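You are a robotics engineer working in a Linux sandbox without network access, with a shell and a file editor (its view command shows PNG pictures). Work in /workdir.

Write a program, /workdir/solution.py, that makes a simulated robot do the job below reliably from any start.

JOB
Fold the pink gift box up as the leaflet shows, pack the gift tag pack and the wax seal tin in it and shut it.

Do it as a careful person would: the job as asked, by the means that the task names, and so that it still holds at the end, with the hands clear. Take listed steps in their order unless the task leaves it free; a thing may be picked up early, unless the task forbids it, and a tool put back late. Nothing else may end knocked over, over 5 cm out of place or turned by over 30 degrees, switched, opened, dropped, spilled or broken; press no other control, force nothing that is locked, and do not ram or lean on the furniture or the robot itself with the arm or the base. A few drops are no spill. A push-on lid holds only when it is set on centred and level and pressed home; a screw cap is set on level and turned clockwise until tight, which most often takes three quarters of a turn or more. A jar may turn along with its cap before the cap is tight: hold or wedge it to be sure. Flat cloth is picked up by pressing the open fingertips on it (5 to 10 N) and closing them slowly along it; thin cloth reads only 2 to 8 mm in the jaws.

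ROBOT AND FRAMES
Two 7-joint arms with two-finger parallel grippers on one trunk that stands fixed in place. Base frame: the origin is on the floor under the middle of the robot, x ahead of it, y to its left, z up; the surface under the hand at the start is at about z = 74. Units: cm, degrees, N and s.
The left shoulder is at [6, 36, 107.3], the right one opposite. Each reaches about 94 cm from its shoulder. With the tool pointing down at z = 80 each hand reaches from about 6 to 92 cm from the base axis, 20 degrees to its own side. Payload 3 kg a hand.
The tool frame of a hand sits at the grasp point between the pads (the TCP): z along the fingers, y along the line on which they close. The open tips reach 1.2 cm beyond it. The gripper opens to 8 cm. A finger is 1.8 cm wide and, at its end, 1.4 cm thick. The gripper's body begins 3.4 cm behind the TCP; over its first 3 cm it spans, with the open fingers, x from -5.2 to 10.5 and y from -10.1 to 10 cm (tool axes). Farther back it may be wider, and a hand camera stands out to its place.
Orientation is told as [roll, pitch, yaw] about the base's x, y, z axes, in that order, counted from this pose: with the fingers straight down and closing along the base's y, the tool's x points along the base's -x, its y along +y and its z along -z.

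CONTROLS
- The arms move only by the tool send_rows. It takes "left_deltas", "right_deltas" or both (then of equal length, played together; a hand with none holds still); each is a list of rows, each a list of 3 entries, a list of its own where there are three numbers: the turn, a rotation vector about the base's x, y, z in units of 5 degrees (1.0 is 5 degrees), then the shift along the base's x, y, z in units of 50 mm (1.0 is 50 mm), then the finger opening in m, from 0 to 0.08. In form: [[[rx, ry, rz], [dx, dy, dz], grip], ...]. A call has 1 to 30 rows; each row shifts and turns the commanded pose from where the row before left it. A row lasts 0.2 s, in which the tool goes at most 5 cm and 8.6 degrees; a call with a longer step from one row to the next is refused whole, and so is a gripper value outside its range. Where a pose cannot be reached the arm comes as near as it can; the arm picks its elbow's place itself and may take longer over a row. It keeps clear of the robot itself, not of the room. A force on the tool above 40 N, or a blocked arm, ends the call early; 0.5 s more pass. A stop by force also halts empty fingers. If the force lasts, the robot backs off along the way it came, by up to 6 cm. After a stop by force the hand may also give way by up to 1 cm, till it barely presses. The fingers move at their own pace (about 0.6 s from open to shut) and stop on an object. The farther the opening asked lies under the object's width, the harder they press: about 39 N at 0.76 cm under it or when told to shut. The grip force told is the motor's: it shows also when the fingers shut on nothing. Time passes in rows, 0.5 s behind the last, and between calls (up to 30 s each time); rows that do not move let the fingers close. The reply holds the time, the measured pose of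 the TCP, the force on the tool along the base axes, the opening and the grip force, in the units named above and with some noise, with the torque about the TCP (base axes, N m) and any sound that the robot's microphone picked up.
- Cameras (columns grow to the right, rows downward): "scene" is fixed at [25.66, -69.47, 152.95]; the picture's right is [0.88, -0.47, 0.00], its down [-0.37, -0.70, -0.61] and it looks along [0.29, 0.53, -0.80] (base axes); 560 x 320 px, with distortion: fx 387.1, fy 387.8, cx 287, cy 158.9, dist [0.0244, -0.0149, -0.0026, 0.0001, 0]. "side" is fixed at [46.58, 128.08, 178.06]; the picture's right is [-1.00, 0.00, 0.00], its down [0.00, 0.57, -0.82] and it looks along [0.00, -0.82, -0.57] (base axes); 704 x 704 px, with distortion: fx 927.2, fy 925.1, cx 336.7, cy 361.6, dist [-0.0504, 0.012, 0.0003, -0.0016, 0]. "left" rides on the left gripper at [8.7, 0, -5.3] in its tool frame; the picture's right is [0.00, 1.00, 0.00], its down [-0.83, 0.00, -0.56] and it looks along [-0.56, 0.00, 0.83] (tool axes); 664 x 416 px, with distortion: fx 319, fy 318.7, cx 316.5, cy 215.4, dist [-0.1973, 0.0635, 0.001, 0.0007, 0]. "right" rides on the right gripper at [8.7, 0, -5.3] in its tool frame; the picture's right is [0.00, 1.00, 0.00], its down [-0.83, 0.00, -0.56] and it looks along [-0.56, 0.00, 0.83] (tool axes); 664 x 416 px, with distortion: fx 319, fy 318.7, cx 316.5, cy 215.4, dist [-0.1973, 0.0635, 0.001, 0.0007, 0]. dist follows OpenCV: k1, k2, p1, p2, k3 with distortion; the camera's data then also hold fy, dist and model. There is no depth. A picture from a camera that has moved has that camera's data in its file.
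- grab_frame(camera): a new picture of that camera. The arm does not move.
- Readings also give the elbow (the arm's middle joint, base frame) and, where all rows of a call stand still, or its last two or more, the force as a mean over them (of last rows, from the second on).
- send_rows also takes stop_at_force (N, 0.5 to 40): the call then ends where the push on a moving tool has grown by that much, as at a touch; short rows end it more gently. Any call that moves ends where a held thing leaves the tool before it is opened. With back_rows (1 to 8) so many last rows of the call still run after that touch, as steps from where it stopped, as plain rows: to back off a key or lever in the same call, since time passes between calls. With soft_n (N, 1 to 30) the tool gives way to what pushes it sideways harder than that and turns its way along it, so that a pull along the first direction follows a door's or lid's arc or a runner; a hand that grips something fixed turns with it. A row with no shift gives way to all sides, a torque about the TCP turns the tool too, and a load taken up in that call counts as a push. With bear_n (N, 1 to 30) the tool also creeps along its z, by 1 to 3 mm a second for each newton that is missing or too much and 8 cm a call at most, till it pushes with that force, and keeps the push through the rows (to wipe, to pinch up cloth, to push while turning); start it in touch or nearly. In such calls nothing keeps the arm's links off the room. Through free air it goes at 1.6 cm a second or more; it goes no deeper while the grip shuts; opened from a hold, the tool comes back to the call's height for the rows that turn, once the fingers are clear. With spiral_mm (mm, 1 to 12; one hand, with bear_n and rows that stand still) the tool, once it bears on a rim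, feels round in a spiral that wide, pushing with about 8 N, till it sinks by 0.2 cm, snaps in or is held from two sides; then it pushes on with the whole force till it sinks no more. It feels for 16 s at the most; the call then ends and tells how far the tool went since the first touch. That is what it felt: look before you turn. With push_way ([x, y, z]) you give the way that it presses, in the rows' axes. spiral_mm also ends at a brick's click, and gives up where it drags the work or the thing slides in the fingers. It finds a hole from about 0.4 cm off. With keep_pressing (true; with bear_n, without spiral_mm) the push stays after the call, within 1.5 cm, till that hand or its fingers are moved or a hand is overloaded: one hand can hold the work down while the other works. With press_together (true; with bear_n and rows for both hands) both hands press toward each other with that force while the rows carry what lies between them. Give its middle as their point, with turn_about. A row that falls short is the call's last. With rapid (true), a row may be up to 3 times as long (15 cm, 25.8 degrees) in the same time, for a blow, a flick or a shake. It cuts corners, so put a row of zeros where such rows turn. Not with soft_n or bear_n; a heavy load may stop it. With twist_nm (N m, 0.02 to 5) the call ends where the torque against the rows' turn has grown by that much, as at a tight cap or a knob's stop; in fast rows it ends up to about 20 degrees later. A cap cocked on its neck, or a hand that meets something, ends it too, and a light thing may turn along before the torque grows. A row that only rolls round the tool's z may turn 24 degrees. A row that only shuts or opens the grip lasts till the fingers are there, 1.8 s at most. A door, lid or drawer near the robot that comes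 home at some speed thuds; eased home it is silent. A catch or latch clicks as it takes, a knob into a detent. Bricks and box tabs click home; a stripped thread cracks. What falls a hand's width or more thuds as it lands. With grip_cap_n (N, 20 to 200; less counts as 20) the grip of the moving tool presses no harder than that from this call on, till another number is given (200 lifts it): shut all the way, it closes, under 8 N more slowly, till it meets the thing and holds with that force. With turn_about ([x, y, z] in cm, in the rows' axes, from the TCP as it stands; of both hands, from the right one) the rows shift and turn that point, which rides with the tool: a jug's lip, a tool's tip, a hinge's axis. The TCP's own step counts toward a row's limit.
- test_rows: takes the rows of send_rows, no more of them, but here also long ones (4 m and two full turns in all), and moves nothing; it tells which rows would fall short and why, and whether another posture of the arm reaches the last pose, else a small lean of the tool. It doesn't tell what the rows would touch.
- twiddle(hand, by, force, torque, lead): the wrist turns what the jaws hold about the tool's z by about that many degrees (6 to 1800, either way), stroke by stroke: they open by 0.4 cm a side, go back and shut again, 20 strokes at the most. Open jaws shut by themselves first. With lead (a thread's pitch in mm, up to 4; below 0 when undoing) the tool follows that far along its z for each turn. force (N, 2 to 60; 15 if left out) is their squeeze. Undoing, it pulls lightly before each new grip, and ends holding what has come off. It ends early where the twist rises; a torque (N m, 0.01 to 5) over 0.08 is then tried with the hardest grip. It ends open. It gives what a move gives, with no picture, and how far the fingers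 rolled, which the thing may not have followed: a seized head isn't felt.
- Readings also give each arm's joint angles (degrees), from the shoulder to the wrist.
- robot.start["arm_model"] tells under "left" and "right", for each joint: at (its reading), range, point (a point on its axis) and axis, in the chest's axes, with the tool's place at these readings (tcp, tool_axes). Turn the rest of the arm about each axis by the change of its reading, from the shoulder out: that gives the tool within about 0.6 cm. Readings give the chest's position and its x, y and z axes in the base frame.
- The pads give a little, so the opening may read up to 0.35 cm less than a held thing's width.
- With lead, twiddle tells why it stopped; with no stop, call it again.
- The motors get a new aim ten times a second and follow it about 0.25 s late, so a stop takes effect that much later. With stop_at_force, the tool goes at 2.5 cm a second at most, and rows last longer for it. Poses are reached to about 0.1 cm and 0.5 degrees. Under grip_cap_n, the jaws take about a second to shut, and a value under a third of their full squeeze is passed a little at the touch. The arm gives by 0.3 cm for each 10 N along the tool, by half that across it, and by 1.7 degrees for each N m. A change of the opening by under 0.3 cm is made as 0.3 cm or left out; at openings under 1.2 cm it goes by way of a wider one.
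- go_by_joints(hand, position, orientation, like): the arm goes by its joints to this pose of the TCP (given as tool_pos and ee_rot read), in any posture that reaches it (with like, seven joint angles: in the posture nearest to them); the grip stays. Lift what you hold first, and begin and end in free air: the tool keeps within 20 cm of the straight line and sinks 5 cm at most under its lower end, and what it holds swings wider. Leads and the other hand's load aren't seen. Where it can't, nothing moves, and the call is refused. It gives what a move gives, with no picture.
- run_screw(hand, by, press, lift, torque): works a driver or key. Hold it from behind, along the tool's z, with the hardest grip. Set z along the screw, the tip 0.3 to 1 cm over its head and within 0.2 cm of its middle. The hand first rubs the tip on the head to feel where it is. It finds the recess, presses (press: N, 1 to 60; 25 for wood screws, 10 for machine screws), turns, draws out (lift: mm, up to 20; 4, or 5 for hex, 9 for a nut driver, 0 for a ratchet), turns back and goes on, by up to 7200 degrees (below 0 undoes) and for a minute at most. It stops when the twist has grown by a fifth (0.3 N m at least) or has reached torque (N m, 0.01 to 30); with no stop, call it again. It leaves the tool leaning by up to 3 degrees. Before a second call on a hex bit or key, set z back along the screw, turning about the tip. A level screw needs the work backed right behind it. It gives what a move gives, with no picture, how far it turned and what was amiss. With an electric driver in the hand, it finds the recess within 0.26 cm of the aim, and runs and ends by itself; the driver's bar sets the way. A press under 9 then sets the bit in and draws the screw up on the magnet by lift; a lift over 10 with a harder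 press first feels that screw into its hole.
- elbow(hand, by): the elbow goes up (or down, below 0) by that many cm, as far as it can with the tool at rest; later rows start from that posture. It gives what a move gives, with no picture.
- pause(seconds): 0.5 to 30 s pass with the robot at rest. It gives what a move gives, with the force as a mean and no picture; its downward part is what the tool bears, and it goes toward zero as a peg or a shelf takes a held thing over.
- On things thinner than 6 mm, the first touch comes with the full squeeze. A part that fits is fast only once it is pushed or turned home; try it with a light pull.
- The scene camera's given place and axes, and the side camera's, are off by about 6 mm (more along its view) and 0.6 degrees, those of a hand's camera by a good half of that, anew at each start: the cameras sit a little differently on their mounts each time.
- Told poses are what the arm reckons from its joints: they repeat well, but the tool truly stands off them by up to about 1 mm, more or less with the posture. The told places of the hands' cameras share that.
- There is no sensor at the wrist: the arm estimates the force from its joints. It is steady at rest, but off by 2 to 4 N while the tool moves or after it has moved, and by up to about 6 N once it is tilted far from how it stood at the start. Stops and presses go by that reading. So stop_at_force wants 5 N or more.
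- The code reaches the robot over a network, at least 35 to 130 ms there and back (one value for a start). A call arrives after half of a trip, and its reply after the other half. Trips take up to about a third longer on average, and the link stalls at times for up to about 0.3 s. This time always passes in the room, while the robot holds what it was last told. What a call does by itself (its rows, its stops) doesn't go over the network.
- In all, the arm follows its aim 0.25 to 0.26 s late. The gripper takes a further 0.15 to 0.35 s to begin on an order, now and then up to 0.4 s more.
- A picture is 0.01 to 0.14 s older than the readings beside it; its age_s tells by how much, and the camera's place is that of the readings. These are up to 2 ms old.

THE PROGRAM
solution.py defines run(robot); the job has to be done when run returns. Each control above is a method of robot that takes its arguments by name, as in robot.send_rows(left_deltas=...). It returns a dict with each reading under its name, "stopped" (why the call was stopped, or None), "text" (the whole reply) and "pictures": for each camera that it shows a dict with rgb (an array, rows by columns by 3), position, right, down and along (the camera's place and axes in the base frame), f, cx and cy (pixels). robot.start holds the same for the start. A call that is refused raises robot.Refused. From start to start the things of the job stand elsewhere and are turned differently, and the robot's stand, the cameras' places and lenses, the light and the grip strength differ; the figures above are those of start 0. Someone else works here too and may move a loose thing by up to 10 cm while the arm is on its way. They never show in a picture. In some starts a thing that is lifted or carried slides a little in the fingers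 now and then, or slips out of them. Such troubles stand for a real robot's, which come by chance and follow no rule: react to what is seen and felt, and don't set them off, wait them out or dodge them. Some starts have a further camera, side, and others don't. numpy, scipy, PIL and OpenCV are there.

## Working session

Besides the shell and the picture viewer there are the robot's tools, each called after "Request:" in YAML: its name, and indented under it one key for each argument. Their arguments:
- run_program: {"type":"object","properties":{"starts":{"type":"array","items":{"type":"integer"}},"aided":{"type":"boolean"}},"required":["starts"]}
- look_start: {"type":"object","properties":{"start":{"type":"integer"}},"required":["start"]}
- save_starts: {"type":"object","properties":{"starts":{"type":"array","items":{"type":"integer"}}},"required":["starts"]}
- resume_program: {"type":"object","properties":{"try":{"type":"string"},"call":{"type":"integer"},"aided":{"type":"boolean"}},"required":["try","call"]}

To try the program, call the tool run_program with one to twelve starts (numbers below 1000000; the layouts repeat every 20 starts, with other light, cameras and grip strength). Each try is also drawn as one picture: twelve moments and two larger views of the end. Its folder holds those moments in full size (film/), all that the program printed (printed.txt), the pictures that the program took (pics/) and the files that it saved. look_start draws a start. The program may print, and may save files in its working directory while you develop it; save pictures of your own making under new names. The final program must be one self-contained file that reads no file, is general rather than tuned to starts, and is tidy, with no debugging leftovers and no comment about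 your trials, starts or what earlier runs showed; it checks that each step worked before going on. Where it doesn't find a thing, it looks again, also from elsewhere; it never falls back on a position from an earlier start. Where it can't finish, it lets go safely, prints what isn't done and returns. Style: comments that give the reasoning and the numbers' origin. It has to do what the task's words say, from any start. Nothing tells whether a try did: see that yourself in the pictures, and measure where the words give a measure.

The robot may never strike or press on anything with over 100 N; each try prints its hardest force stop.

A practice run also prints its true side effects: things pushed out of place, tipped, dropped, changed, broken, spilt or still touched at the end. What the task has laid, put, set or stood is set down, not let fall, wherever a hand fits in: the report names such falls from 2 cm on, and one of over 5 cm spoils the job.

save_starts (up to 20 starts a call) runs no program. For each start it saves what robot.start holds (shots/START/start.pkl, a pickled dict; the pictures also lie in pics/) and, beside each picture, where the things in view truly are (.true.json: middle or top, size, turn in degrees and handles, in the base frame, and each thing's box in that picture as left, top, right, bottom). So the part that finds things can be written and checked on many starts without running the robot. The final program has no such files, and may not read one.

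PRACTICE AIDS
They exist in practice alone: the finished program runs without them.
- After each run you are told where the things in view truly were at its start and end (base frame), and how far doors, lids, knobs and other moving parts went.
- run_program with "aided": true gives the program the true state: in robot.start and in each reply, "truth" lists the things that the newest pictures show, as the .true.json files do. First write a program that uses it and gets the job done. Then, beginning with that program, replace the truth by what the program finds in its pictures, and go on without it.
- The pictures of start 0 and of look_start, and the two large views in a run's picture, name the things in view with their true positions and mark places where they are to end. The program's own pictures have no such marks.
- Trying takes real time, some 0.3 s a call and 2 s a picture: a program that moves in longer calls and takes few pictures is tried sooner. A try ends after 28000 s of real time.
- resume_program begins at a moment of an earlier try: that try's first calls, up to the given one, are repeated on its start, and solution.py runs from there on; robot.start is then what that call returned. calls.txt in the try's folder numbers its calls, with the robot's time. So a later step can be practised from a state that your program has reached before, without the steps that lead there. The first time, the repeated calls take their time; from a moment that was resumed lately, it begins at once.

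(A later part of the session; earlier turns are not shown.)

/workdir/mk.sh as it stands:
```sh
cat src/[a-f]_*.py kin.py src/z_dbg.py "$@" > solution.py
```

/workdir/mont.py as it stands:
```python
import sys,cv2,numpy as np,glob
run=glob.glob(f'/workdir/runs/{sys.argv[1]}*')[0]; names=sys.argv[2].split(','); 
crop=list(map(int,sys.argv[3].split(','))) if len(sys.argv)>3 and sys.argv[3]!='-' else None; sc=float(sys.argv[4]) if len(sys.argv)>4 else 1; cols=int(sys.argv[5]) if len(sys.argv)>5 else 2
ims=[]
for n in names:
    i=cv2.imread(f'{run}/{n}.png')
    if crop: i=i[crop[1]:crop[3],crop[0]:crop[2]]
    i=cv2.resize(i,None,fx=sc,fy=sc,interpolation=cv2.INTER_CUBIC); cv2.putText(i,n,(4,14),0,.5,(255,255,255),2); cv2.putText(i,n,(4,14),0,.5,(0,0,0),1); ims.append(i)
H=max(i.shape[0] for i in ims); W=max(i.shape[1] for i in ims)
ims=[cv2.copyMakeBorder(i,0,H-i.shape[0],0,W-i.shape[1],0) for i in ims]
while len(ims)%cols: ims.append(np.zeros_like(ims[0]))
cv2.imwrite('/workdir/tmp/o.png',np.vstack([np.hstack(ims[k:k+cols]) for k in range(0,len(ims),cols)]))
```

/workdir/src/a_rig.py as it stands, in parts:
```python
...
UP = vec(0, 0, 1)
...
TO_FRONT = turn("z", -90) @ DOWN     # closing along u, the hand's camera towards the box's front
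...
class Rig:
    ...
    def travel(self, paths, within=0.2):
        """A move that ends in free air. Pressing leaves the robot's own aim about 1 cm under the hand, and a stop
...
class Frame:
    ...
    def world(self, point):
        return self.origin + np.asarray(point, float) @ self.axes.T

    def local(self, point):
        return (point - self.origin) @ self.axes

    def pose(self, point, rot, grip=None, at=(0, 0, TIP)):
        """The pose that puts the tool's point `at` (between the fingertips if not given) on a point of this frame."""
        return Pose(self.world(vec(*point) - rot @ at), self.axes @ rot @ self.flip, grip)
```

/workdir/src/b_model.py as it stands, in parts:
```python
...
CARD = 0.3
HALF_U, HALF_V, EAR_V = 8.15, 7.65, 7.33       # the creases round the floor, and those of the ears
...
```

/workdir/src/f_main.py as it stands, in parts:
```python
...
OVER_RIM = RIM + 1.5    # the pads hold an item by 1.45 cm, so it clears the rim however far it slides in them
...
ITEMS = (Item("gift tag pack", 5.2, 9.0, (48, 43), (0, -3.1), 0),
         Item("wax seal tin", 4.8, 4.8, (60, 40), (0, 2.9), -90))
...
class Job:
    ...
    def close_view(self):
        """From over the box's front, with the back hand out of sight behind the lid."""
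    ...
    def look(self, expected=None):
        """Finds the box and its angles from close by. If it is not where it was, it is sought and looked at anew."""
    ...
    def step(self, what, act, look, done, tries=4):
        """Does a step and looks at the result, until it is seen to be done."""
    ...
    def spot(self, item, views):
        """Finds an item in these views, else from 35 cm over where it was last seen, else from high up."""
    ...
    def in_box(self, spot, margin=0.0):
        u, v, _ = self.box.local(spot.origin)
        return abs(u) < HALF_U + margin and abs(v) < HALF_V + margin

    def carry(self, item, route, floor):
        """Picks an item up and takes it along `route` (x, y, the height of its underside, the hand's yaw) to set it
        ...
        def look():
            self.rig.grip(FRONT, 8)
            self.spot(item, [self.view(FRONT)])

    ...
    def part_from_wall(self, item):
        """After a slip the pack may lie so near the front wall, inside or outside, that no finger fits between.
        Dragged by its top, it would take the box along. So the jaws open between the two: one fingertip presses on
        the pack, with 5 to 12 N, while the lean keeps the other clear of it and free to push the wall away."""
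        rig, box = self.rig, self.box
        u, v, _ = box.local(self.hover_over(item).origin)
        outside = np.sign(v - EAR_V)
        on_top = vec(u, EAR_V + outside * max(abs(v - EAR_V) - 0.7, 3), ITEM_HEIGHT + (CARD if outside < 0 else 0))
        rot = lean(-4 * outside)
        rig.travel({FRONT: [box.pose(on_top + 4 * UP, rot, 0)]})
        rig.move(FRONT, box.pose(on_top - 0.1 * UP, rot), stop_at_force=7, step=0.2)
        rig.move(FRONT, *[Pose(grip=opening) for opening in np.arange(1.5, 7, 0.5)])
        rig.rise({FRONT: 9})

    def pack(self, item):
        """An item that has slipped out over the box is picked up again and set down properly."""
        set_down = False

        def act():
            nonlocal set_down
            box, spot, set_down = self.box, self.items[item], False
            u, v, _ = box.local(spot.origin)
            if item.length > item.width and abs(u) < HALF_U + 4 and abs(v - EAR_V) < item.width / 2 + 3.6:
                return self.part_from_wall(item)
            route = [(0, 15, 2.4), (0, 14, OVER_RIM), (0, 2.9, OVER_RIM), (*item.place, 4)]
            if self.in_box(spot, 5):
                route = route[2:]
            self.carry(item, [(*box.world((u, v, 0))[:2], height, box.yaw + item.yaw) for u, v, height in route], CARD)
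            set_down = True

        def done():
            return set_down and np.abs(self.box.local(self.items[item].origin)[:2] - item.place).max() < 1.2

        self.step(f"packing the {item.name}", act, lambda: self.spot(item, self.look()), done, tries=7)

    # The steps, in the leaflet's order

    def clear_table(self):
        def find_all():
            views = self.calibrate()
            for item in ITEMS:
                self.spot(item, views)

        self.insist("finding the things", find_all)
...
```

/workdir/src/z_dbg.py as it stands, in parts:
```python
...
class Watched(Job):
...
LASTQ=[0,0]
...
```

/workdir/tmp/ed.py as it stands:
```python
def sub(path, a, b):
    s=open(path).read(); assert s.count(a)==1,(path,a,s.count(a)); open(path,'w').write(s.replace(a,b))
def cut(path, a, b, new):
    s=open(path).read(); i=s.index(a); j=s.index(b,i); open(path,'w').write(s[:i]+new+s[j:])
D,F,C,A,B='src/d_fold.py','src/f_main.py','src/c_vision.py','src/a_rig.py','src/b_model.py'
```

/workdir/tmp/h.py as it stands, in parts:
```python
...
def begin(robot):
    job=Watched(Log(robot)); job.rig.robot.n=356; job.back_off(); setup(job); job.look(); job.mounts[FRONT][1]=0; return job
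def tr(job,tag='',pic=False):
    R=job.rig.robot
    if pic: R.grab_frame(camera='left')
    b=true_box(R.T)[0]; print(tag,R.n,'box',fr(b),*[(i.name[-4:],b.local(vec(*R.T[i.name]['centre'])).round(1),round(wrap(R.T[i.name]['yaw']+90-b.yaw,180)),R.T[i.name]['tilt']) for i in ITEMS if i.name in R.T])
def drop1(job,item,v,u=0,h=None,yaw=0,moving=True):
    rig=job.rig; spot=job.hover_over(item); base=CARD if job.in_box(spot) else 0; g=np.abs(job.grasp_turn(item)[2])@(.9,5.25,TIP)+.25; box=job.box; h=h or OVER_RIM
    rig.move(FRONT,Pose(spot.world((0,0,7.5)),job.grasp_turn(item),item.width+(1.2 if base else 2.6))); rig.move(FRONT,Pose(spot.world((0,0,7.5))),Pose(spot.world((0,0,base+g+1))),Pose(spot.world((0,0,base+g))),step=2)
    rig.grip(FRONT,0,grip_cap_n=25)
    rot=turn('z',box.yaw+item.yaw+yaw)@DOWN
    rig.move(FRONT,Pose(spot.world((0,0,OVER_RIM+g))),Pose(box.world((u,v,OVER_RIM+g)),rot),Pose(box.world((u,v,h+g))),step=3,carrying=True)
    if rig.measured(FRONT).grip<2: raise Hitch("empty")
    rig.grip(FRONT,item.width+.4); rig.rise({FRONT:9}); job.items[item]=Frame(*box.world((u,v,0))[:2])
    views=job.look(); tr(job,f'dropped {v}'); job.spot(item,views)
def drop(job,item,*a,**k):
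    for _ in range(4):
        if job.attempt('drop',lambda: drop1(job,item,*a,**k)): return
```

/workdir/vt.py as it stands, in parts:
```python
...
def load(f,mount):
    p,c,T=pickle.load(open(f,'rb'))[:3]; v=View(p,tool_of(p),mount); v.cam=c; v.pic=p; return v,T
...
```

```bash
cd /workdir; head -12 runs/132_start263/printed.txt | cut -c1-200; awk '($1>=388 && $1<=401)||($1>=461 && $1<=505)||($1>=426&&$1<=433)' runs/132_start263/joints.txt | sed -E 's/\[[^]]*\] \[[^]]*\] \([^P]*P/P/; s/\] \[[^]]*\] F/] F/; s/\] \[[^]]*\] op/] op/' | cut -c1-150
```

```text
[371|692]S 43.6 18.2 1.6 q0.56 err 0.18 0.09 0.4 
[373|698] 43.4 17.7 1.0 q0.99 err 0.04 -0.43 -0.2 
   376 pack 34.8 40.9 0 s0.81 err 0.5 -0.0
[384|718] 43.4 17.7 1.0 q0.99 err 0.03 -0.42 -0.1 
dropped 4.3 384 box [43.4, 18.1, 1.146] ('pack', array([-0.3,  3.8,  1.1]), 0, 0) (' tin', array([11. , 20.5,  0.8]), 17, 0)
   392 pack 42.6 22.1 0 s0.85 err -0.4 0.2
   395 pack 43.8 22.0 0 s0.81 err 0.8 0.1
packing the gift tag pack: stopped in row 9 (left hand): the force on the tool passed its limit at 40 N (the readings are from after the stop)
[402|752] 43.7 19.1 0.2 q0.99 err 0.01 -0.39 -0.5 
   402 pack 44.0 19.7 0 s0.84 err 0.2 -0.4
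   405 pack 44.7 20.2 0 s0.82 err 0.9 0.1
[414|775] 43.7 19.1 0.4 q0.99 err 0.03 -0.38 -0.2 
388 723.7 P [43.39, 28.02, 102.03] F [-1.2, -0.4, 0.4] op 7.97 8.0 
389 726.8 P [53.47, 20.0, 110.0] F [-2.2, 0.2, 2.4] op 7.97 8.0 
390 728.9 P [53.46, 19.98, 109.99] F [-0.6, 0.9, 0.5] op 7.97 8.0 
393 733.2 P [53.48, 20.0, 110.01] F [-0.6, 0.9, 0.5] op 7.97 8.0 
394 735.0 P [42.73, 22.2, 85.1] F [-2.4, 2.1, 1.9] op 7.97 8.0 
396 738.2 P [43.88, 21.95, 81.35] F [-1.4, 1.5, 1.7] op 3.29 8.0 
397 743.1 P [43.9, 21.92, 77.31] F [-4.2, 1.3, 8.0] op 0.07 8.0 
398 746.2 P [43.95, 21.84, 77.44] F [-1.1, 0.4, 1.0] op 5.53 8.0 stopped in row 9 (left hand): the force on the tool passed its limit at 40 N (the rea
399 747.5 P [43.92, 21.91, 87.29] F [-0.9, 0.3, -0.6] op 6.53 8.0 
400 748.4 P [43.92, 21.9, 87.3] F [-1.6, 0.0, -0.4] op 6.53 8.0 
401 751.6 P [43.22, 26.7, 93.33] F [-2.0, 1.7, 1.0] op 8.0 8.0 
426 795.4 P [43.64, 28.04, 93.34] F [-1.5, 0.8, 1.3] op 7.97 8.0 
427 798.2 P [42.88, 29.73, 85.1] F [-1.9, 0.8, 3.9] op 7.97 8.0 
429 800.7 P [43.31, 29.41, 81.08] F [-1.4, 0.2, 1.4] op 3.96 8.0 
430 805.8 P [43.33, 29.42, 77.01] F [-2.9, 0.3, 3.8] op 0.0 8.0 stopped in row 21 (left hand): the force on the tool changed by as much as was asked; 
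431 809.0 P [43.34, 29.38, 77.2] F [-3.1, -1.6, 8.1] op 6.45 8.0 
432 810.2 P [43.27, 29.47, 84.17] F [-1.1, 0.0, -0.3] op 6.47 8.0 
433 813.2 P [43.65, 27.94, 93.29] F [-1.0, 1.3, 0.1] op 7.98 8.0 
461 856.3 P [44.01, 20.05, 80.61] F [-1.4, 0.6, 2.0] op 5.99 8.0 
462 862.0 P [44.0, 20.04, 75.91] F [-2.1, -1.6, 0.4] op 5.99 8.0 
463 863.4 P [44.0, 20.05, 75.91] F [-2.1, -1.6, 0.4] op 4.69 8.0 
464 865.0 P [43.86, 18.94, 77.83] F [-1.8, 0.4, 1.2] op 4.69 8.0 
465 866.4 P [43.86, 18.94, 75.89] F [-0.6, -0.6, 1.5] op 4.69 8.0 
466 867.6 P [43.85, 18.94, 75.89] F [-0.7, -0.4, 0.9] op 5.59 8.0 
467 868.8 P [43.79, 18.96, 84.29] F [-1.4, 0.8, 0.7] op 5.59 8.0 
468 870.5 P [43.87, 25.06, 93.39] F [-1.5, 1.4, 1.3] op 8.0 8.0 
470 871.8 P [43.87, 25.05, 93.38] F [-1.5, 1.5, 1.4] op 8.0 8.0 
471 873.0 P [43.84, 19.18, 85.05] F [-2.0, 0.7, 1.0] op 8.0 8.0 
473 874.6 P [43.9, 19.2, 81.57] F [-2.1, -0.6, 2.5] op 6.03 8.0 
474 876.2 P [43.83, 19.17, 75.86] F [-2.1, 0.7, 2.1] op 6.03 8.0 
475 877.6 P [43.88, 19.17, 75.82] F [-3.3, 1.0, 2.3] op 4.69 8.0 
476 879.6 P [43.77, 26.82, 81.73] F [-2.3, 0.2, 1.3] op 3.19 8.0 stopped in row 6 (left hand): the held thing left the tool; the commanded pose is now
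477 880.9 P [43.78, 26.82, 81.73] F [-2.3, 0.2, 1.3] op 5.72 8.0 
478 881.9 P [43.8, 26.88, 87.23] F [-3.2, 0.3, 2.5] op 5.72 8.0 
479 882.7 P [43.8, 26.87, 87.24] F [-2.9, -0.4, 2.1] op 5.72 8.0 
480 883.5 P [43.8, 26.87, 87.24] F [-2.9, -0.4, 2.1] op 5.72 8.0 
481 884.5 P [43.84, 19.13, 84.94] F [-3.7, 1.3, -0.1] op 8.0 8.0 
483 885.6 P [43.87, 19.12, 84.98] F [-2.7, 1.0, 1.9] op 8.0 8.0 
484 886.6 P [46.06, 27.08, 85.04] F [-0.8, -0.8, 1.2] op 8.0 8.0 
486 888.2 P [46.1, 27.07, 81.56] F [-2.3, 0.3, 0.0] op 7.4 8.0 
487 889.9 P [46.09, 27.1, 75.51] F [-2.3, -1.6, 1.2] op 7.4 8.0 
488 891.5 P [46.08, 27.13, 75.49] F [-1.5, -1.3, 1.4] op 4.69 8.0 
489 893.1 P [43.8, 26.8, 81.63] F [-0.9, -0.3, 3.8] op 4.69 8.0 
490 894.3 P [43.79, 26.82, 81.62] F [-0.9, -0.2, 4.1] op 5.19 8.0 
491 895.2 P [43.77, 26.83, 84.21] F [-2.2, -1.4, 1.6] op 5.19 8.0 
492 896.4 P [43.75, 25.07, 93.27] F [-0.9, -0.6, -0.3] op 8.0 8.0 
494 897.8 P [43.75, 25.06, 93.24] F [-1.1, -1.1, 0.0] op 8.0 8.0 
495 898.9 P [43.88, 26.82, 85.02] F [-2.7, -1.1, 0.6] op 8.0 8.0 
497 900.7 P [43.8, 26.82, 80.6] F [-1.6, 1.5, 2.6] op 5.99 8.0 
498 906.5 P [43.86, 26.79, 75.43] F [-0.8, -0.2, 2.3] op 5.99 8.0 
499 907.9 P [43.85, 26.82, 75.41] F [-1.1, -0.2, 2.4] op 4.69 8.0 
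500 910.1 P [43.77, 18.95, 77.71] F [0.2, 0.3, 3.1] op 4.69 8.0 
501 911.5 P [43.8, 18.93, 75.75] F [-0.6, -0.1, 0.8] op 4.69 8.0 
502 913.1 P [43.8, 18.94, 75.74] F [-0.5, 0.0, 1.1] op 5.59 8.0 
503 914.1 P [43.82, 18.98, 84.14] F [-2.3, 1.7, 0.3] op 5.59 8.0 
504 915.4 P [43.79, 25.08, 93.11] F [-4.2, 0.9, 0.4] op 8.0 8.0 
```

```bash
cd /workdir; python - <<'E'
exec(open('tmp/ed.py').read())
sub(F,'box.pose(on_top - 0.1 * UP, rot), stop_at_force=7','box.pose(on_top + 0.05 * UP, rot), stop_at_force=7')
sub(F,'with 5 to 12 N,','with up to 8 N,')
E
cat > tmp/x.py <<'E'
def run(robot):
    job=begin(robot); P,T=ITEMS; R=job.rig.robot
    Watched.tell=lambda *a:None; Watched.spot=lambda self,item,views: (Job.spot(self,item,views), LASTQ[1]<.7 and print('weak',item.name,LASTQ[1]))
    _attempt=job.attempt
    def attempt(what,action):
        ok=_attempt(what,action)
        if not ok: job.close_view(); tr(job,'   after')
        return ok
    job.attempt=attempt
    def out(item):
        box=job.box; route=[(*box.world((0,2.9,0))[:2],OVER_RIM,item.yaw),(*box.world((0,14,0))[:2],OVER_RIM,item.yaw),(*item.parking,2.4,item.yaw/2)]
        ok=job.attempt('out',lambda: job.carry(item,route,0)); job.spot(item,job.look()); return ok
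    try:
        for k in range(7):
            job.pack(P); job.pack(T); tr(job,f'round {k}')
            if k<6: out(T); job.in_box(job.items[T]) or out(P)
    except (Hitch,GiveUp) as e: print('X',e); job.close_view(); tr(job)
E
sh mk.sh tmp/h.py tmp/x.py
```

```text
(no output)
```

Request:
resume_program:
  try: "121_start263"
  call: 356
  aided: true

```text
start 263: the program ran to its end; ended at 1119 s after 264 calls; force stops 0; side effects: none; picture: runs/133_start263/film.png
truly, at the start (base frame, cm): pink gift box middle [45.1, -11.9, 74.1], turned 178.0 degrees; gift tag pack middle [39.4, 16.8, 74.8], turned 87.0 degrees; pink gift box inside top [45.1, -12.0, 74.3], turned 178.0 degrees; wax seal tin middle [49.1, 17.7, 74.8], turned -77.0 degrees; pink gift box left back ear middle [55.1, -22.0, 74.1], turned to 0.0 degrees (shut 90.0, open 0.0); iron type holder middle [64.0, 9.0, 75.0], turned -90.0 degrees; pink gift box back wall middle [44.8, -21.7, 74.1], turned to -0.0 degrees (shut 90.0, open 0.0); pink gift box left side middle [55.4, -12.2, 74.1], turned to 0.0 degrees (shut 90.0, open 0.0); pink gift box inner wall middle [45.6, 2.9, 74.1], turned to 0.0 degrees (shut 90.0, open 0.0); pink gift box left lid wing middle [53.8, -31.6, 74.1], turned to 0.0 degrees (shut 90.0, open 0.0); pink gift box lid middle [44.5, -31.0, 74.1], turned to 0.0 degrees (shut 90.0, open 0.0); pink gift box wall top middle [45.5, 0.4, 74.1], turned to -0.0 degrees (shut 90.0, open 0.0); pink gift box right back ear middle [34.5, -21.3, 74.1], turned to 0.0 degrees (shut 90.0, open 0.0); pink gift box left front ear middle [55.7, -2.2, 74.1], turned to -0.0 degrees (shut 90.0, open 0.0); pink gift box right side middle [34.8, -11.5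, 74.1], turned to 0.0 degrees (shut 90.0, open 0.0); pink gift box front wall middle [45.4, -2.0, 74.1], turned to -0.0 degrees (shut 90.0, open 0.0)
truly, at the end (base frame, cm): pink gift box middle [43.4, 18.2, 74.1], turned -179.0 degrees; gift tag pack middle [42.8, 14.7, 75.1], turned 92.0 degrees; pink gift box inside top [43.4, 18.1, 74.3], turned -179.0 degrees; wax seal tin middle [43.8, 21.3, 75.1], turned -153.0 degrees; pink gift box lid flap middle [43.9, -4.3, 86.1], turned to 67.6 degrees (shut 90.0, open 0.0); pink gift box wall top middle [43.3, 25.6, 78.5], turned to 77.8 degrees (shut 90.0, open 0.0); pink gift box inner wall middle [43.3, 25.2, 76.5], turned to 101.0 degrees (shut 90.0, open 0.0); pink gift box front wall middle [43.3, 25.9, 76.3], turned to 89.5 degrees (shut 90.0, open 0.0); pink gift box right front ear middle [37.8, 25.5, 76.3], turned to 89.5 degrees (shut 90.0, open 0.0); pink gift box left side middle [51.6, 18.4, 76.3], turned to 89.4 degrees (shut 90.0, open 0.0); pink gift box right side middle [35.2, 18.1, 76.3], turned to 89.0 degrees (shut 90.0, open 0.0); pink gift box lid middle [43.8, 0.9, 80.1], turned to 16.7 degrees (shut 90.0, open 0.0); pink gift box left lid wing middle [51.4, 1.8, 81.5], turned to 93.4 degrees (shut 90.0, open 0.0); pink gift box right lid wing middle [36.1, 1.5, 81.5], turned to 92.3 degrees (shut 90.0, open 0.0); pink gift box left back ear middle [49.3, 11.1, 76.3], turned to 90.6 degrees (shut 90.0, open 0.0); pink gift box right back ear middle [37.8, 10.7, 76.3], turned to 87.8 degrees (shut 90.0, open 0.0)
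truly, parts that move: pink gift box left back ear turns from 90 (shut) to 0 (open) degrees: 0 at the start, 0 to 90.7 on the way, 90.6 at the end; pink gift box back wall turns from 90 (shut) to 0 (open) degrees: -0 at the start, -0 to 21.1 on the way, 21.1 at the end; pink gift box left side turns from 90 (shut) to 0 (open) degrees: 0 at the start, 0 to 89.4 on the way, 89.4 at the end; pink gift box inner wall turns from 90 (shut) to 0 (open) degrees: 0 at the start, 0 to 101 on the way, 101 at the end; pink gift box left lid wing turns from 90 (shut) to 0 (open) degrees: 0 at the start, 0 to 93.4 on the way, 93.4 at the end; pink gift box lid turns from 90 (shut) to 0 (open) degrees: 0 at the start, 0 to 16.8 on the way, 16.7 at the end; pink gift box wall top turns from 90 (shut) to 0 (open) degrees: -0 at the start, -0 to 77.9 on the way, 77.8 at the end; pink gift box right back ear turns from 90 (shut) to 0 (open) degrees: 0 at the start, 0 to 87.8 on the way, 87.8 at the end
[372|689]S 42.8 18.3 4.0 q0.55 err -0.56 0.23 2.8 
[374|695] 43.5 17.7 0.8 q0.97 err 0.08 -0.43 -0.3 
packing the wax seal tin: stopped in row 8 (left hand): the held thing left the tool
   after 398 box [43.4, 18.1, 1.146] ('pack', array([-0.5, -3.7,  1.1]), 0, 0) (' tin', array([ 3.2, 16.5,  0.8]), -12, 0)
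round 0 412 box [43.4, 18.1, 1.146] ('pack', array([-0.5, -3.7,  1.1]), 0, 0) (' tin', array([0.1, 3. , 1.1]), -56, 0)
round 1 467 box [43.4, 18.1, 1.146] ('pack', array([-0.7, -3.5,  1.1]), 0, 0) (' tin', array([-0. ,  2.9,  1.1]), -55, 0)
round 2 523 box [43.4, 18.2, 1.146] ('pack', array([-0.7, -3.5,  1.1]), 1, 0) (' tin', array([0.2, 3. , 1.1]), -61, 0)
out: stopped in row 4 (left hand): the held thing left the tool
   after 538 box [43.4, 18.2, 1.146] ('pack', array([-0.7, -3.5,  1.1]), 1, 0) (' tin', array([0.6, 3. , 1.1]), -65, 0)
packing the gift tag pack: a finger met something on its way down to the gift tag pack
   after 549 box [43.4, 18.2, 1.146] ('pack', array([-0.7, -3.5,  1.1]), 1, 0) (' tin', array([0.6, 3. , 1.1]), -65, 0)
packing the gift tag pack: a finger met something on its way down to the gift tag pack
   after 561 box [43.4, 18.2, 1.146] ('pack', array([-0.7, -3.5,  1.1]), 1, 0) (' tin', array([0.6, 3.1, 1.1]), -64, 0)
packing the gift tag pack: a finger met something on its way down to the gift tag pack
   after 572 box [43.4, 18.2, 1.146] ('pack', array([-0.7, -3.5,  1.1]), 1, 0) (' tin', array([0.5, 3. , 1.1]), -64, 0)
packing the gift tag pack: a finger met something on its way down to the gift tag pack
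   after 583 box [43.4, 18.2, 1.146] ('pack', array([-0.7, -3.5,  1.1]), 1, 0) (' tin', array([0.5, 3.1, 1.1]), -64, 0)
packing the gift tag pack: a finger met something on its way down to the gift tag pack
   after 594 box [43.4, 18.2, 1.146] ('pack', array([-0.7, -3.5,  1.1]), 1, 0) (' tin', array([0.5, 3.1, 1.1]), -64, 0)
packing the gift tag pack: a finger met something on its way down to the gift tag pack
   after 605 box [43.4, 18.2, 1.146] ('pack', array([-0.7, -3.5,  1.1]), 1, 0) (' tin', array([0.5, 3.1, 1.1]), -64, 0)
packing the gift tag pack: a finger met something on its way down to the gift tag pack
   after 616 box [43.4, 18.2, 1.146] ('pack', array([-0.7, -3.5,  1.1]), 1, 0) (' tin', array([0.5, 3.1, 1.1]), -64, 0)
X packing the gift tag pack
 620 box [43.4, 18.2, 1.146] ('pack', array([-0.7, -3.5,  1.1]), 1, 0) (' tin', array([0.5, 3.1, 1.1]), -64, 0)
```

```bash
cd /workdir; python - <<'E'
exec(open('tmp/ed.py').read())
cut(F,'''    def pack(self, item):''','''    # The steps, in the leaflet's order''','''    def pack(self, item):
        def act():
            box, spot = self.box, self.items[item]
            u, v, _ = box.local(spot.origin)
            if item.length > item.width and abs(u) < HALF_U + 4 and abs(v - EAR_V) < item.width / 2 + 3.6:
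                return self.part_from_wall(item)
            route = [(0, 15, 2.4), (0, 14, OVER_RIM), (0, 2.9, OVER_RIM), (*item.place, 4)]
            if self.in_box(spot, 5):
                route = route[2:]
            self.carry(item, [(*box.world((u, v, 0))[:2], height, box.yaw + item.yaw) for u, v, height in route], CARD)

        def done():
            return np.abs(self.box.local(self.items[item].origin)[:2] - item.place).max() < 1.2

        self.step(f"packing the {item.name}", act, lambda: self.spot(item, self.look()), done, tries=7)

''')
E
cat > tmp/x.py <<'E'
def run(robot):
    job=begin(robot); P,T=ITEMS; R=job.rig.robot
    Watched.tell=lambda *a:None
    for item,vs in ((T,(9,8.3,6.2,5.5)),(P,(9.6,8.6,6.4,5.6))):
        try:
            for v in vs:
                drop(job,item,v)
        except (Hitch,GiveUp) as e: print('X',e); job.close_view(); tr(job)
E
python - <<'E'
s=open('/workdir/tmp/h.py').read()
s=s.replace("job.spot(item,views)","R=job.rig.robot; job.rig.travel({FRONT:[box.pose((0,v+3,12),TO_FRONT,8)]}); tr(job,'  ',True); job.spot(item,views); job.pack(item); tr(job,'packed')")
open('/workdir/tmp/h.py','w').write(s)
E
sh mk.sh tmp/h.py tmp/x.py
```

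```text
(no output)
```

Request:
resume_program:
  try: "121_start263"
  call: 356
  aided: true

```text
start 263: the program ran to its end; ended at 2257 s after 1050 calls; force stops 3, the hardest at 40 N; side effects: gb seals was dropped, not set down; gb tags was dropped, not set down; gift tag pack was let fall 5 cm into its place; wax seal tin was let fall 6 cm into its place; picture: runs/134_start263/film.png
truly, at the start (base frame, cm): pink gift box middle [45.1, -11.9, 74.1], turned 178.0 degrees; gift tag pack middle [39.4, 16.8, 74.8], turned 87.0 degrees; pink gift box inside top [45.1, -12.0, 74.3], turned 178.0 degrees; wax seal tin middle [49.1, 17.7, 74.8], turned -77.0 degrees; pink gift box left back ear middle [55.1, -22.0, 74.1], turned to 0.0 degrees (shut 90.0, open 0.0); iron type holder middle [64.0, 9.0, 75.0], turned -90.0 degrees; pink gift box back wall middle [44.8, -21.7, 74.1], turned to -0.0 degrees (shut 90.0, open 0.0); pink gift box left side middle [55.4, -12.2, 74.1], turned to 0.0 degrees (shut 90.0, open 0.0); pink gift box inner wall middle [45.6, 2.9, 74.1], turned to 0.0 degrees (shut 90.0, open 0.0); pink gift box left lid wing middle [53.8, -31.6, 74.1], turned to 0.0 degrees (shut 90.0, open 0.0); pink gift box lid middle [44.5, -31.0, 74.1], turned to 0.0 degrees (shut 90.0, open 0.0); pink gift box wall top middle [45.5, 0.4, 74.1], turned to -0.0 degrees (shut 90.0, open 0.0); pink gift box right back ear middle [34.5, -21.3, 74.1], turned to 0.0 degrees (shut 90.0, open 0.0); pink gift box left front ear middle [55.7, -2.2, 74.1], turned to -0.0 degrees (shut 90.0, open 0.0); pink gift box right side middle [34.8, -11.5, 74.1], turned to 0.0 degrees (shut 90.0, open 0.0); pink gift box front wall middle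 [45.4, -2.0, 74.1], turned to -0.0 degrees (shut 90.0, open 0.0)
truly, at the end (base frame, cm): pink gift box middle [43.4, 18.1, 74.1], turned -179.0 degrees; gift tag pack middle [42.5, 29.7, 76.0], turned -92.0 degrees; pink gift box inside top [43.4, 17.9, 74.3], turned -179.0 degrees; wax seal tin middle [43.2, 33.3, 74.8], turned 152.0 degrees; pink gift box lid flap middle [43.9, -4.4, 86.1], turned to 67.7 degrees (shut 90.0, open 0.0); pink gift box wall top middle [43.3, 25.4, 78.5], turned to 77.9 degrees (shut 90.0, open 0.0); pink gift box inner wall middle [43.3, 25.0, 76.5], turned to 100.9 degrees (shut 90.0, open 0.0); pink gift box front wall middle [43.3, 25.7, 76.3], turned to 89.5 degrees (shut 90.0, open 0.0); pink gift box right front ear middle [37.8, 25.3, 76.3], turned to 89.5 degrees (shut 90.0, open 0.0); pink gift box left side middle [51.6, 18.2, 76.3], turned to 89.4 degrees (shut 90.0, open 0.0); pink gift box right side middle [35.2, 17.9, 76.3], turned to 89.0 degrees (shut 90.0, open 0.0); pink gift box lid middle [43.8, 0.7, 80.1], turned to 16.8 degrees (shut 90.0, open 0.0); pink gift box right lid wing middle [36.1, 1.3, 81.6], turned to 92.3 degrees (shut 90.0, open 0.0); pink gift box left lid wing middle [51.4, 1.7, 81.6], turned to 93.4 degrees (shut 90.0, open 0.0); pink gift box left back ear middle [49.3, 10.9, 76.3], turned to 90.7 degrees (shut 90.0, open 0.0); pink gift box right back ear middle [37.8, 10.5, 76.3], turned to 87.8 degrees (shut 90.0, open 0.0)
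truly, parts that move: pink gift box left back ear turns from 90 (shut) to 0 (open) degrees: 0 at the start, 0 to 90.7 on the way, 90.7 at the end; pink gift box back wall turns from 90 (shut) to 0 (open) degrees: -0 at the start, -0 to 21.1 on the way, 21.1 at the end; pink gift box left side turns from 90 (shut) to 0 (open) degrees: 0 at the start, 0 to 89.4 on the way, 89.4 at the end; pink gift box inner wall turns from 90 (shut) to 0 (open) degrees: 0 at the start, 0 to 100.9 on the way, 100.9 at the end; pink gift box left lid wing turns from 90 (shut) to 0 (open) degrees: 0 at the start, 0 to 93.4 on the way, 93.4 at the end; pink gift box lid turns from 90 (shut) to 0 (open) degrees: 0 at the start, 0 to 16.8 on the way, 16.8 at the end; pink gift box wall top turns from 90 (shut) to 0 (open) degrees: -0 at the start, -0 to 77.9 on the way, 77.9 at the end; pink gift box right back ear turns from 90 (shut) to 0 (open) degrees: 0 at the start, 0 to 87.8 on the way, 87.8 at the end
.52 err -0.9 0.2
   673 pack 41.4 29.9 124 s0.52 err -1.1 0.2
packing the gift tag pack: the gift tag pack is not where it can be seen from close by
   693 pack 41.6 29.9 132 s0.52 err -0.9 0.2
   712 pack 41.6 29.9 128 s0.52 err -0.9 0.2
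   731 pack 41.4 30.1 120 s0.52 err -1.1 0.4
   751 pack 41.6 29.9 128 s0.52 err -0.9 0.2
   770 pack 41.6 29.9 124 s0.52 err -0.9 0.2
   791 pack 41.6 29.9 128 s0.52 err -0.9 0.2
packing the gift tag pack: the gift tag pack is not where it can be seen from close by
   811 pack 41.4 29.9 128 s0.52 err -1.1 0.2
   831 pack 41.6 29.9 132 s0.52 err -0.9 0.2
   850 pack 41.4 29.9 128 s0.52 err -1.1 0.2
   869 pack 41.6 30.1 124 s0.52 err -0.9 0.4
   889 pack 41.6 29.9 128 s0.52 err -0.9 0.2
   908 pack 41.6 29.9 132 s0.52 err -0.9 0.2
packing the gift tag pack: the gift tag pack is not where it can be seen from close by
   928 pack 41.4 29.9 128 s0.52 err -1.1 0.2
   947 pack 41.6 30.1 120 s0.52 err -0.9 0.4
   967 pack 41.6 29.9 128 s0.52 err -0.9 0.2
   986 pack 41.4 30.1 124 s0.52 err -1.1 0.4
   1006 pack 44.9 29.8 48 s0.52 err 2.4 0.1
   1027 pack 41.6 29.9 132 s0.52 err -0.9 0.2
packing the gift tag pack: the gift tag pack is not where it can be seen from close by
   1049 pack 41.4 30.1 124 s0.52 err -1.1 0.4
   1069 pack 41.6 29.9 124 s0.52 err -0.9 0.2
   1088 pack 44.9 29.8 48 s0.52 err 2.4 0.1
   1108 pack 41.4 30.1 120 s0.52 err -1.1 0.4
   1127 pack 41.6 29.9 132 s0.52 err -0.9 0.2
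   1146 pack 41.4 29.9 128 s0.52 err -1.1 0.2
packing the gift tag pack: the gift tag pack is not where it can be seen from close by
   1167 pack 41.4 30.1 120 s0.52 err -1.1 0.4
   1187 pack 41.6 30.1 124 s0.52 err -0.9 0.4
   1206 pack 40.7 29.8 16 s0.52 err -1.8 0.1
   1224 pack 41.4 29.9 128 s0.52 err -1.1 0.2
   1245 pack 41.6 29.9 128 s0.52 err -0.9 0.2
   1264 pack 41.6 29.9 128 s0.52 err -0.9 0.2
packing the gift tag pack: the gift tag pack is not where it can be seen from close by
   1285 pack 41.4 30.1 120 s0.52 err -1.1 0.4
   1304 pack 41.4 29.9 128 s0.52 err -1.1 0.2
   1324 pack 41.4 29.9 128 s0.52 err -1.1 0.2
   1343 pack 41.6 29.9 128 s0.52 err -0.9 0.2
   1363 pack 41.6 30.2 120 s0.52 err -0.9 0.5
   1384 pack 41.4 30.1 120 s0.52 err -1.1 0.4
packing the gift tag pack: the gift tag pack is not where it can be seen from close by
   1404 pack 41.6 29.9 128 s0.52 err -0.9 0.2
X packing the gift tag pack
 1406 box [43.4, 18.1, 1.146] ('pack', array([-0.7, 11.6,  2. ]), -3, 152) (' tin', array([ 0.1, 15.2,  0.8]), 61, 180)
```

```bash
cd /workdir; grep -v "^   [0-9]* \(pack\|tin\)" runs/134_start263/printed.txt | cut -c1-170 | head -40; grep "^   [0-9]* \(pack\|tin\)" runs/134_start263/printed.txt | head -40 | tr '\n' ';'; ls runs/134_start263/pics | head -120 | grep png | tr '\n' ' '
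```

```text
[372|689]S 43.5 18.2 1.6 q0.55 err 0.08 0.05 0.4 
[374|696] 43.5 17.7 0.8 q0.99 err 0.11 -0.43 -0.3 
dropped 9 385 box [43.4, 18.1, 1.146] ('pack', array([-8.6, 23. ,  0.8]), -1, 0) (' tin', array([ 0.1, 15. ,  0.8]), 61, 180)
   387 box [43.4, 18.1, 1.146] ('pack', array([-8.6, 23. ,  0.8]), -1, 0) (' tin', array([ 0.1, 15. ,  0.8]), 61, 180)
   405 left hand  (row 8: the arm would meet the other arm; short by 4.4 cm and 4.0 degrees)
   406 left hand  (row 1: the arm would meet the other arm; short by 4.5 cm and 4.0 degrees)
   408 left hand  (row 1: the arm would meet the other arm; short by 4.5 cm and 0.0 degrees)
   409 left hand  (row 1: the arm would meet the other arm; short by 4.1 cm and 4.0 degrees)
   411 left hand  (row 1: the arm would meet the other arm; short by 0.8 cm and 1.0 degrees)
   414 left hand  (row 1: the arm would meet the other arm; short by 4.2 cm and 4.0 degrees)
   429 left hand  (row 7: the arm would meet the other arm; short by 1.8 cm and 2.0 degrees)
   430 left hand  (row 1: the arm would meet the other arm; short by 4.3 cm and 4.0 degrees)
   432 left hand  (row 1: the arm would meet the other arm; short by 4.3 cm and 0.0 degrees)
   433 left hand  (row 1: the arm would meet the other arm; short by 4.7 cm and 5.0 degrees)
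   435 left hand  (row 1: the arm would meet the other arm; short by 1.0 cm and 1.0 degrees)
   438 left hand  (row 1: the arm would meet the other arm; short by 3.9 cm and 4.0 degrees)
   453 left hand  (row 7: the arm would meet the other arm; short by 1.9 cm and 2.0 degrees)
   454 left hand  (row 1: the arm would meet the other arm; short by 4.3 cm and 4.0 degrees)
   456 left hand  (row 1: the arm would meet the other arm; short by 4.3 cm and 0.0 degrees)
   457 left hand  (row 1: the arm would meet the other arm; short by 4.7 cm and 5.0 degrees)
   459 left hand  (row 1: the arm would meet the other arm; short by 1.2 cm and 1.0 degrees)
   462 left hand  (row 1: the arm would meet the other arm; short by 4.0 cm and 4.0 degrees)
   477 left hand  (row 7: the arm would meet the other arm; short by 1.8 cm and 2.0 degrees)
   478 left hand  (row 1: the arm would meet the other arm; short by 4.3 cm and 4.0 degrees)
   480 left hand  (row 1: the arm would meet the other arm; short by 4.3 cm and 0.0 degrees)
   481 left hand  (row 1: the arm would meet the other arm; short by 4.7 cm and 5.0 degrees)
   483 left hand  (row 1: the arm would meet the other arm; short by 1.0 cm and 1.0 degrees)
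   486 left hand  (row 1: the arm would meet the other arm; short by 3.9 cm and 4.0 degrees)
   502 left hand  (row 7: the arm would meet the other arm; short by 1.5 cm and 1.0 degrees)
   503 left hand  (row 1: the arm would meet the other arm; short by 4.2 cm and 4.0 degrees)
   505 left hand  (row 1: the arm would meet the other arm; short by 4.6 cm and 0.0 degrees)
   506 left hand  (row 1: the arm would meet the other arm; short by 4.6 cm and 4.0 degrees)
   508 left hand  (row 1: the arm would meet the other arm; short by 1.0 cm and 1.0 degrees)
   511 left hand  (row 1: the arm would meet the other arm; short by 3.9 cm and 4.0 degrees)
packing the wax seal tin: the wax seal tin is not where it can be seen from close by
   530 left hand (row 10: the arm would meet the other arm; short by 1.2 cm and 0.0 degrees)
packing the wax seal tin: stopped in row 11 (right hand): the force on the tool passed its limit at 40 N (the readings are from after the stop)
   536 left hand (row 10: the arm would meet the other arm; short by 1.7 cm and 0.0 degrees)
packing the wax seal tin: stopped in row 11 (right hand): the force on the tool passed its limit at 40 N (the readings are from after the stop) (hand on the other arm)
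   542 left hand (row 10: the arm would meet the other arm; short by 2.0 cm and 0.0 degrees)
   377 tin 54.3 38.5 0 s0.92 err 0.3 -0.3;   403 tin 63.6 -32.9 0 s0.50 err 20.4 -66.0;   427 tin 63.5 -31.4 0 s0.51 err 20.3 -64.5;   451 tin 63.5 -31.7 0 s0.50 err 20.3 -64.8;   475 tin 63.5 -31.6 0 s0.50 err 20.3 -64.7;   500 tin 63.5 -31.4 0 s0.49 err 20.3 -64.5;   523 tin 63.6 -33.1 0 s0.50 err 20.4 -66.2;   549 pack 34.8 40.9 0 s0.81 err 0.5 -0.0;   576 pack 41.4 30.1 124 s0.52 err -1.1 0.4;   595 pack 41.4 29.9 128 s0.52 err -1.1 0.2;   615 pack 44.9 29.8 48 s0.52 err 2.4 0.1;   634 pack 41.6 30.1 124 s0.52 err -0.9 0.4;   653 pack 41.6 29.9 124 s0.52 err -0.9 0.2;   673 pack 41.4 29.9 124 s0.52 err -1.1 0.2;   693 pack 41.6 29.9 132 s0.52 err -0.9 0.2;   712 pack 41.6 29.9 128 s0.52 err -0.9 0.2;   731 pack 41.4 30.1 120 s0.52 err -1.1 0.4;   751 pack 41.6 29.9 128 s0.52 err -0.9 0.2;   770 pack 41.6 29.9 124 s0.52 err -0.9 0.2;   791 pack 41.6 29.9 128 s0.52 err -0.9 0.2;   811 pack 41.4 29.9 128 s0.52 err -1.1 0.2;   831 pack 41.6 29.9 132 s0.52 err -0.9 0.2;   850 pack 41.4 29.9 128 s0.52 err -1.1 0.2;   869 pack 41.6 30.1 124 s0.52 err -0.9 0.4;   889 pack 41.6 29.9 128 s0.52 err -0.9 0.2;   908 pack 41.6 29.9 132 s0.52 err -0.9 0.2;   928 pack 41.4 29.9 128 s0.52 err -1.1 0.2;   947 pack 41.6 30.1 120 s0.52 err -0.9 0.4;   967 pack 41.6 29.9 128 s0.52 err -0.9 0.2;   986 pack 41.4 30.1 124 s0.52 err -1.1 0.4;   1006 pack 44.9 29.8 48 s0.52 err 2.4 0.1;   1027 pack 41.6 29.9 132 s0.52 err -0.9 0.2;   1049 pack 41.4 30.1 124 s0.52 err -1.1 0.4;   1069 pack 41.6 29.9 124 s0.52 err -0.9 0.2;   1088 pack 44.9 29.8 48 s0.52 err 2.4 0.1;   1108 pack 41.4 30.1 120 s0.52 err -1.1 0.4;   1127 pack 41.6 29.9 132 s0.52 err -0.9 0.2;   1146 pack 41.4 29.9 128 s0.52 err -1.1 0.2;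   1167 pack 41.4 30.1 120 s0.52 err -1.1 0.4;   1187 pack 41.6 30.1 124 s0.52 err -0.9 0.4;1000_left.png 1004_left.png 1005_right.png 1008_left.png 1009_right.png 1013_left.png 1014_right.png 1017_left.png 1020_left.png 1025_left.png 1026_right.png 1029_left.png 1030_right.png 1033_left.png 1034_right.png 1037_left.png 1040_left.png 1044_left.png 1045_right.png 1048_left.png 1049_right.png 1052_left.png 1053_right.png 1056_left.png 1059_left.png 1063_left.png 1064_right.png 1068_left.png 1069_right.png 1073_left.png 1074_right.png 1077_left.png 1080_left.png 1086_left.png 1087_right.png 1090_left.png 1091_right.png 1094_left.png 1095_right.png 1099_left.png 1102_left.png 1107_left.png 1108_right.png 1112_left.png 1113_right.png 1116_left.png 1117_right.png 1120_left.png 1123_left.png 1129_left.png 1130_right.png 1133_left.png 1134_right.png 1137_left.png 1138_right.png 1141_left.png 1144_left.png 1148_left.png 1149_right.png 1152_left.png 
```

```bash
cd /workdir; ls runs/134_start263/pics | grep png | sort -n | awk -F_ '$1>=383 && $1<=404 || $1>=548 && $1<=580' | tr '\n' ' '; python mont.py 134 pics/385_left,pics/387_left,pics/1403_left,pics/1406_left - 1 2 2>&1 | tail -1; ls runs/134_start263/pics | grep png | sort -n | tail -8 | tr '\n' ' '
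```

```text
550_left.png 551_right.png 554_left.png 555_right.png 559_left.png 564_left.png 569_left.png 570_right.png 573_left.png 574_right.png 577_left.png 578_right.png 
1465_left.png 1469_left.png 1470_right.png 1473_left.png 1474_right.png 1477_left.png 1478_right.png 1480_left.png 
```

```bash
cd /workdir; ls runs/134_start263/pics | grep png | sort -n | head -24 | tr '\n' ' '; ls runs/134_start263/v*.pkl | head -14 | tr '\n' ' '; python - <<'E'
import pickle,cv2,numpy as np,glob
fs=sorted(glob.glob('/workdir/runs/134_start263/v*.pkl'),key=lambda f:int(f.split('/v')[-1][:-4]))
print([f.split('/v')[-1][:-4] for f in fs if 555<int(f.split('/v')[-1][:-4])<585])
ims=[pickle.load(open(f'/workdir/runs/134_start263/v{n}.pkl','rb'))[0]['rgb'] for n in (385,387,1406)]
f=[f for f in fs if 576<int(f.split('/v')[-1][:-4])][0]; ims.append(pickle.load(open(f,'rb'))[0]['rgb'])
cv2.imwrite('/workdir/tmp/o.png',np.vstack([np.hstack(ims[:2]),np.hstack(ims[2:])])[...,::-1])
E
```

```text
413_left.png 414_right.png 417_left.png 418_right.png 422_left.png 423_right.png 425_left.png 428_left.png 437_left.png 439_left.png 442_left.png 446_left.png 447_right.png 450_left.png 451_right.png 454_left.png 455_right.png 459_left.png 464_left.png 470_left.png 471_right.png 475_left.png 476_right.png 479_left.png runs/134_start263/v1000.pkl runs/134_start263/v1001.pkl runs/134_start263/v1005.pkl runs/134_start263/v1006.pkl runs/134_start263/v1009.pkl runs/134_start263/v1012.pkl runs/134_start263/v1018.pkl runs/134_start263/v1019.pkl runs/134_start263/v1022.pkl runs/134_start263/v1023.pkl runs/134_start263/v1026.pkl runs/134_start263/v1027.pkl runs/134_start263/v1031.pkl runs/134_start263/v1034.pkl ['558', '560', '563', '567', '568', '571', '572', '575', '576', '579', '582']
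```

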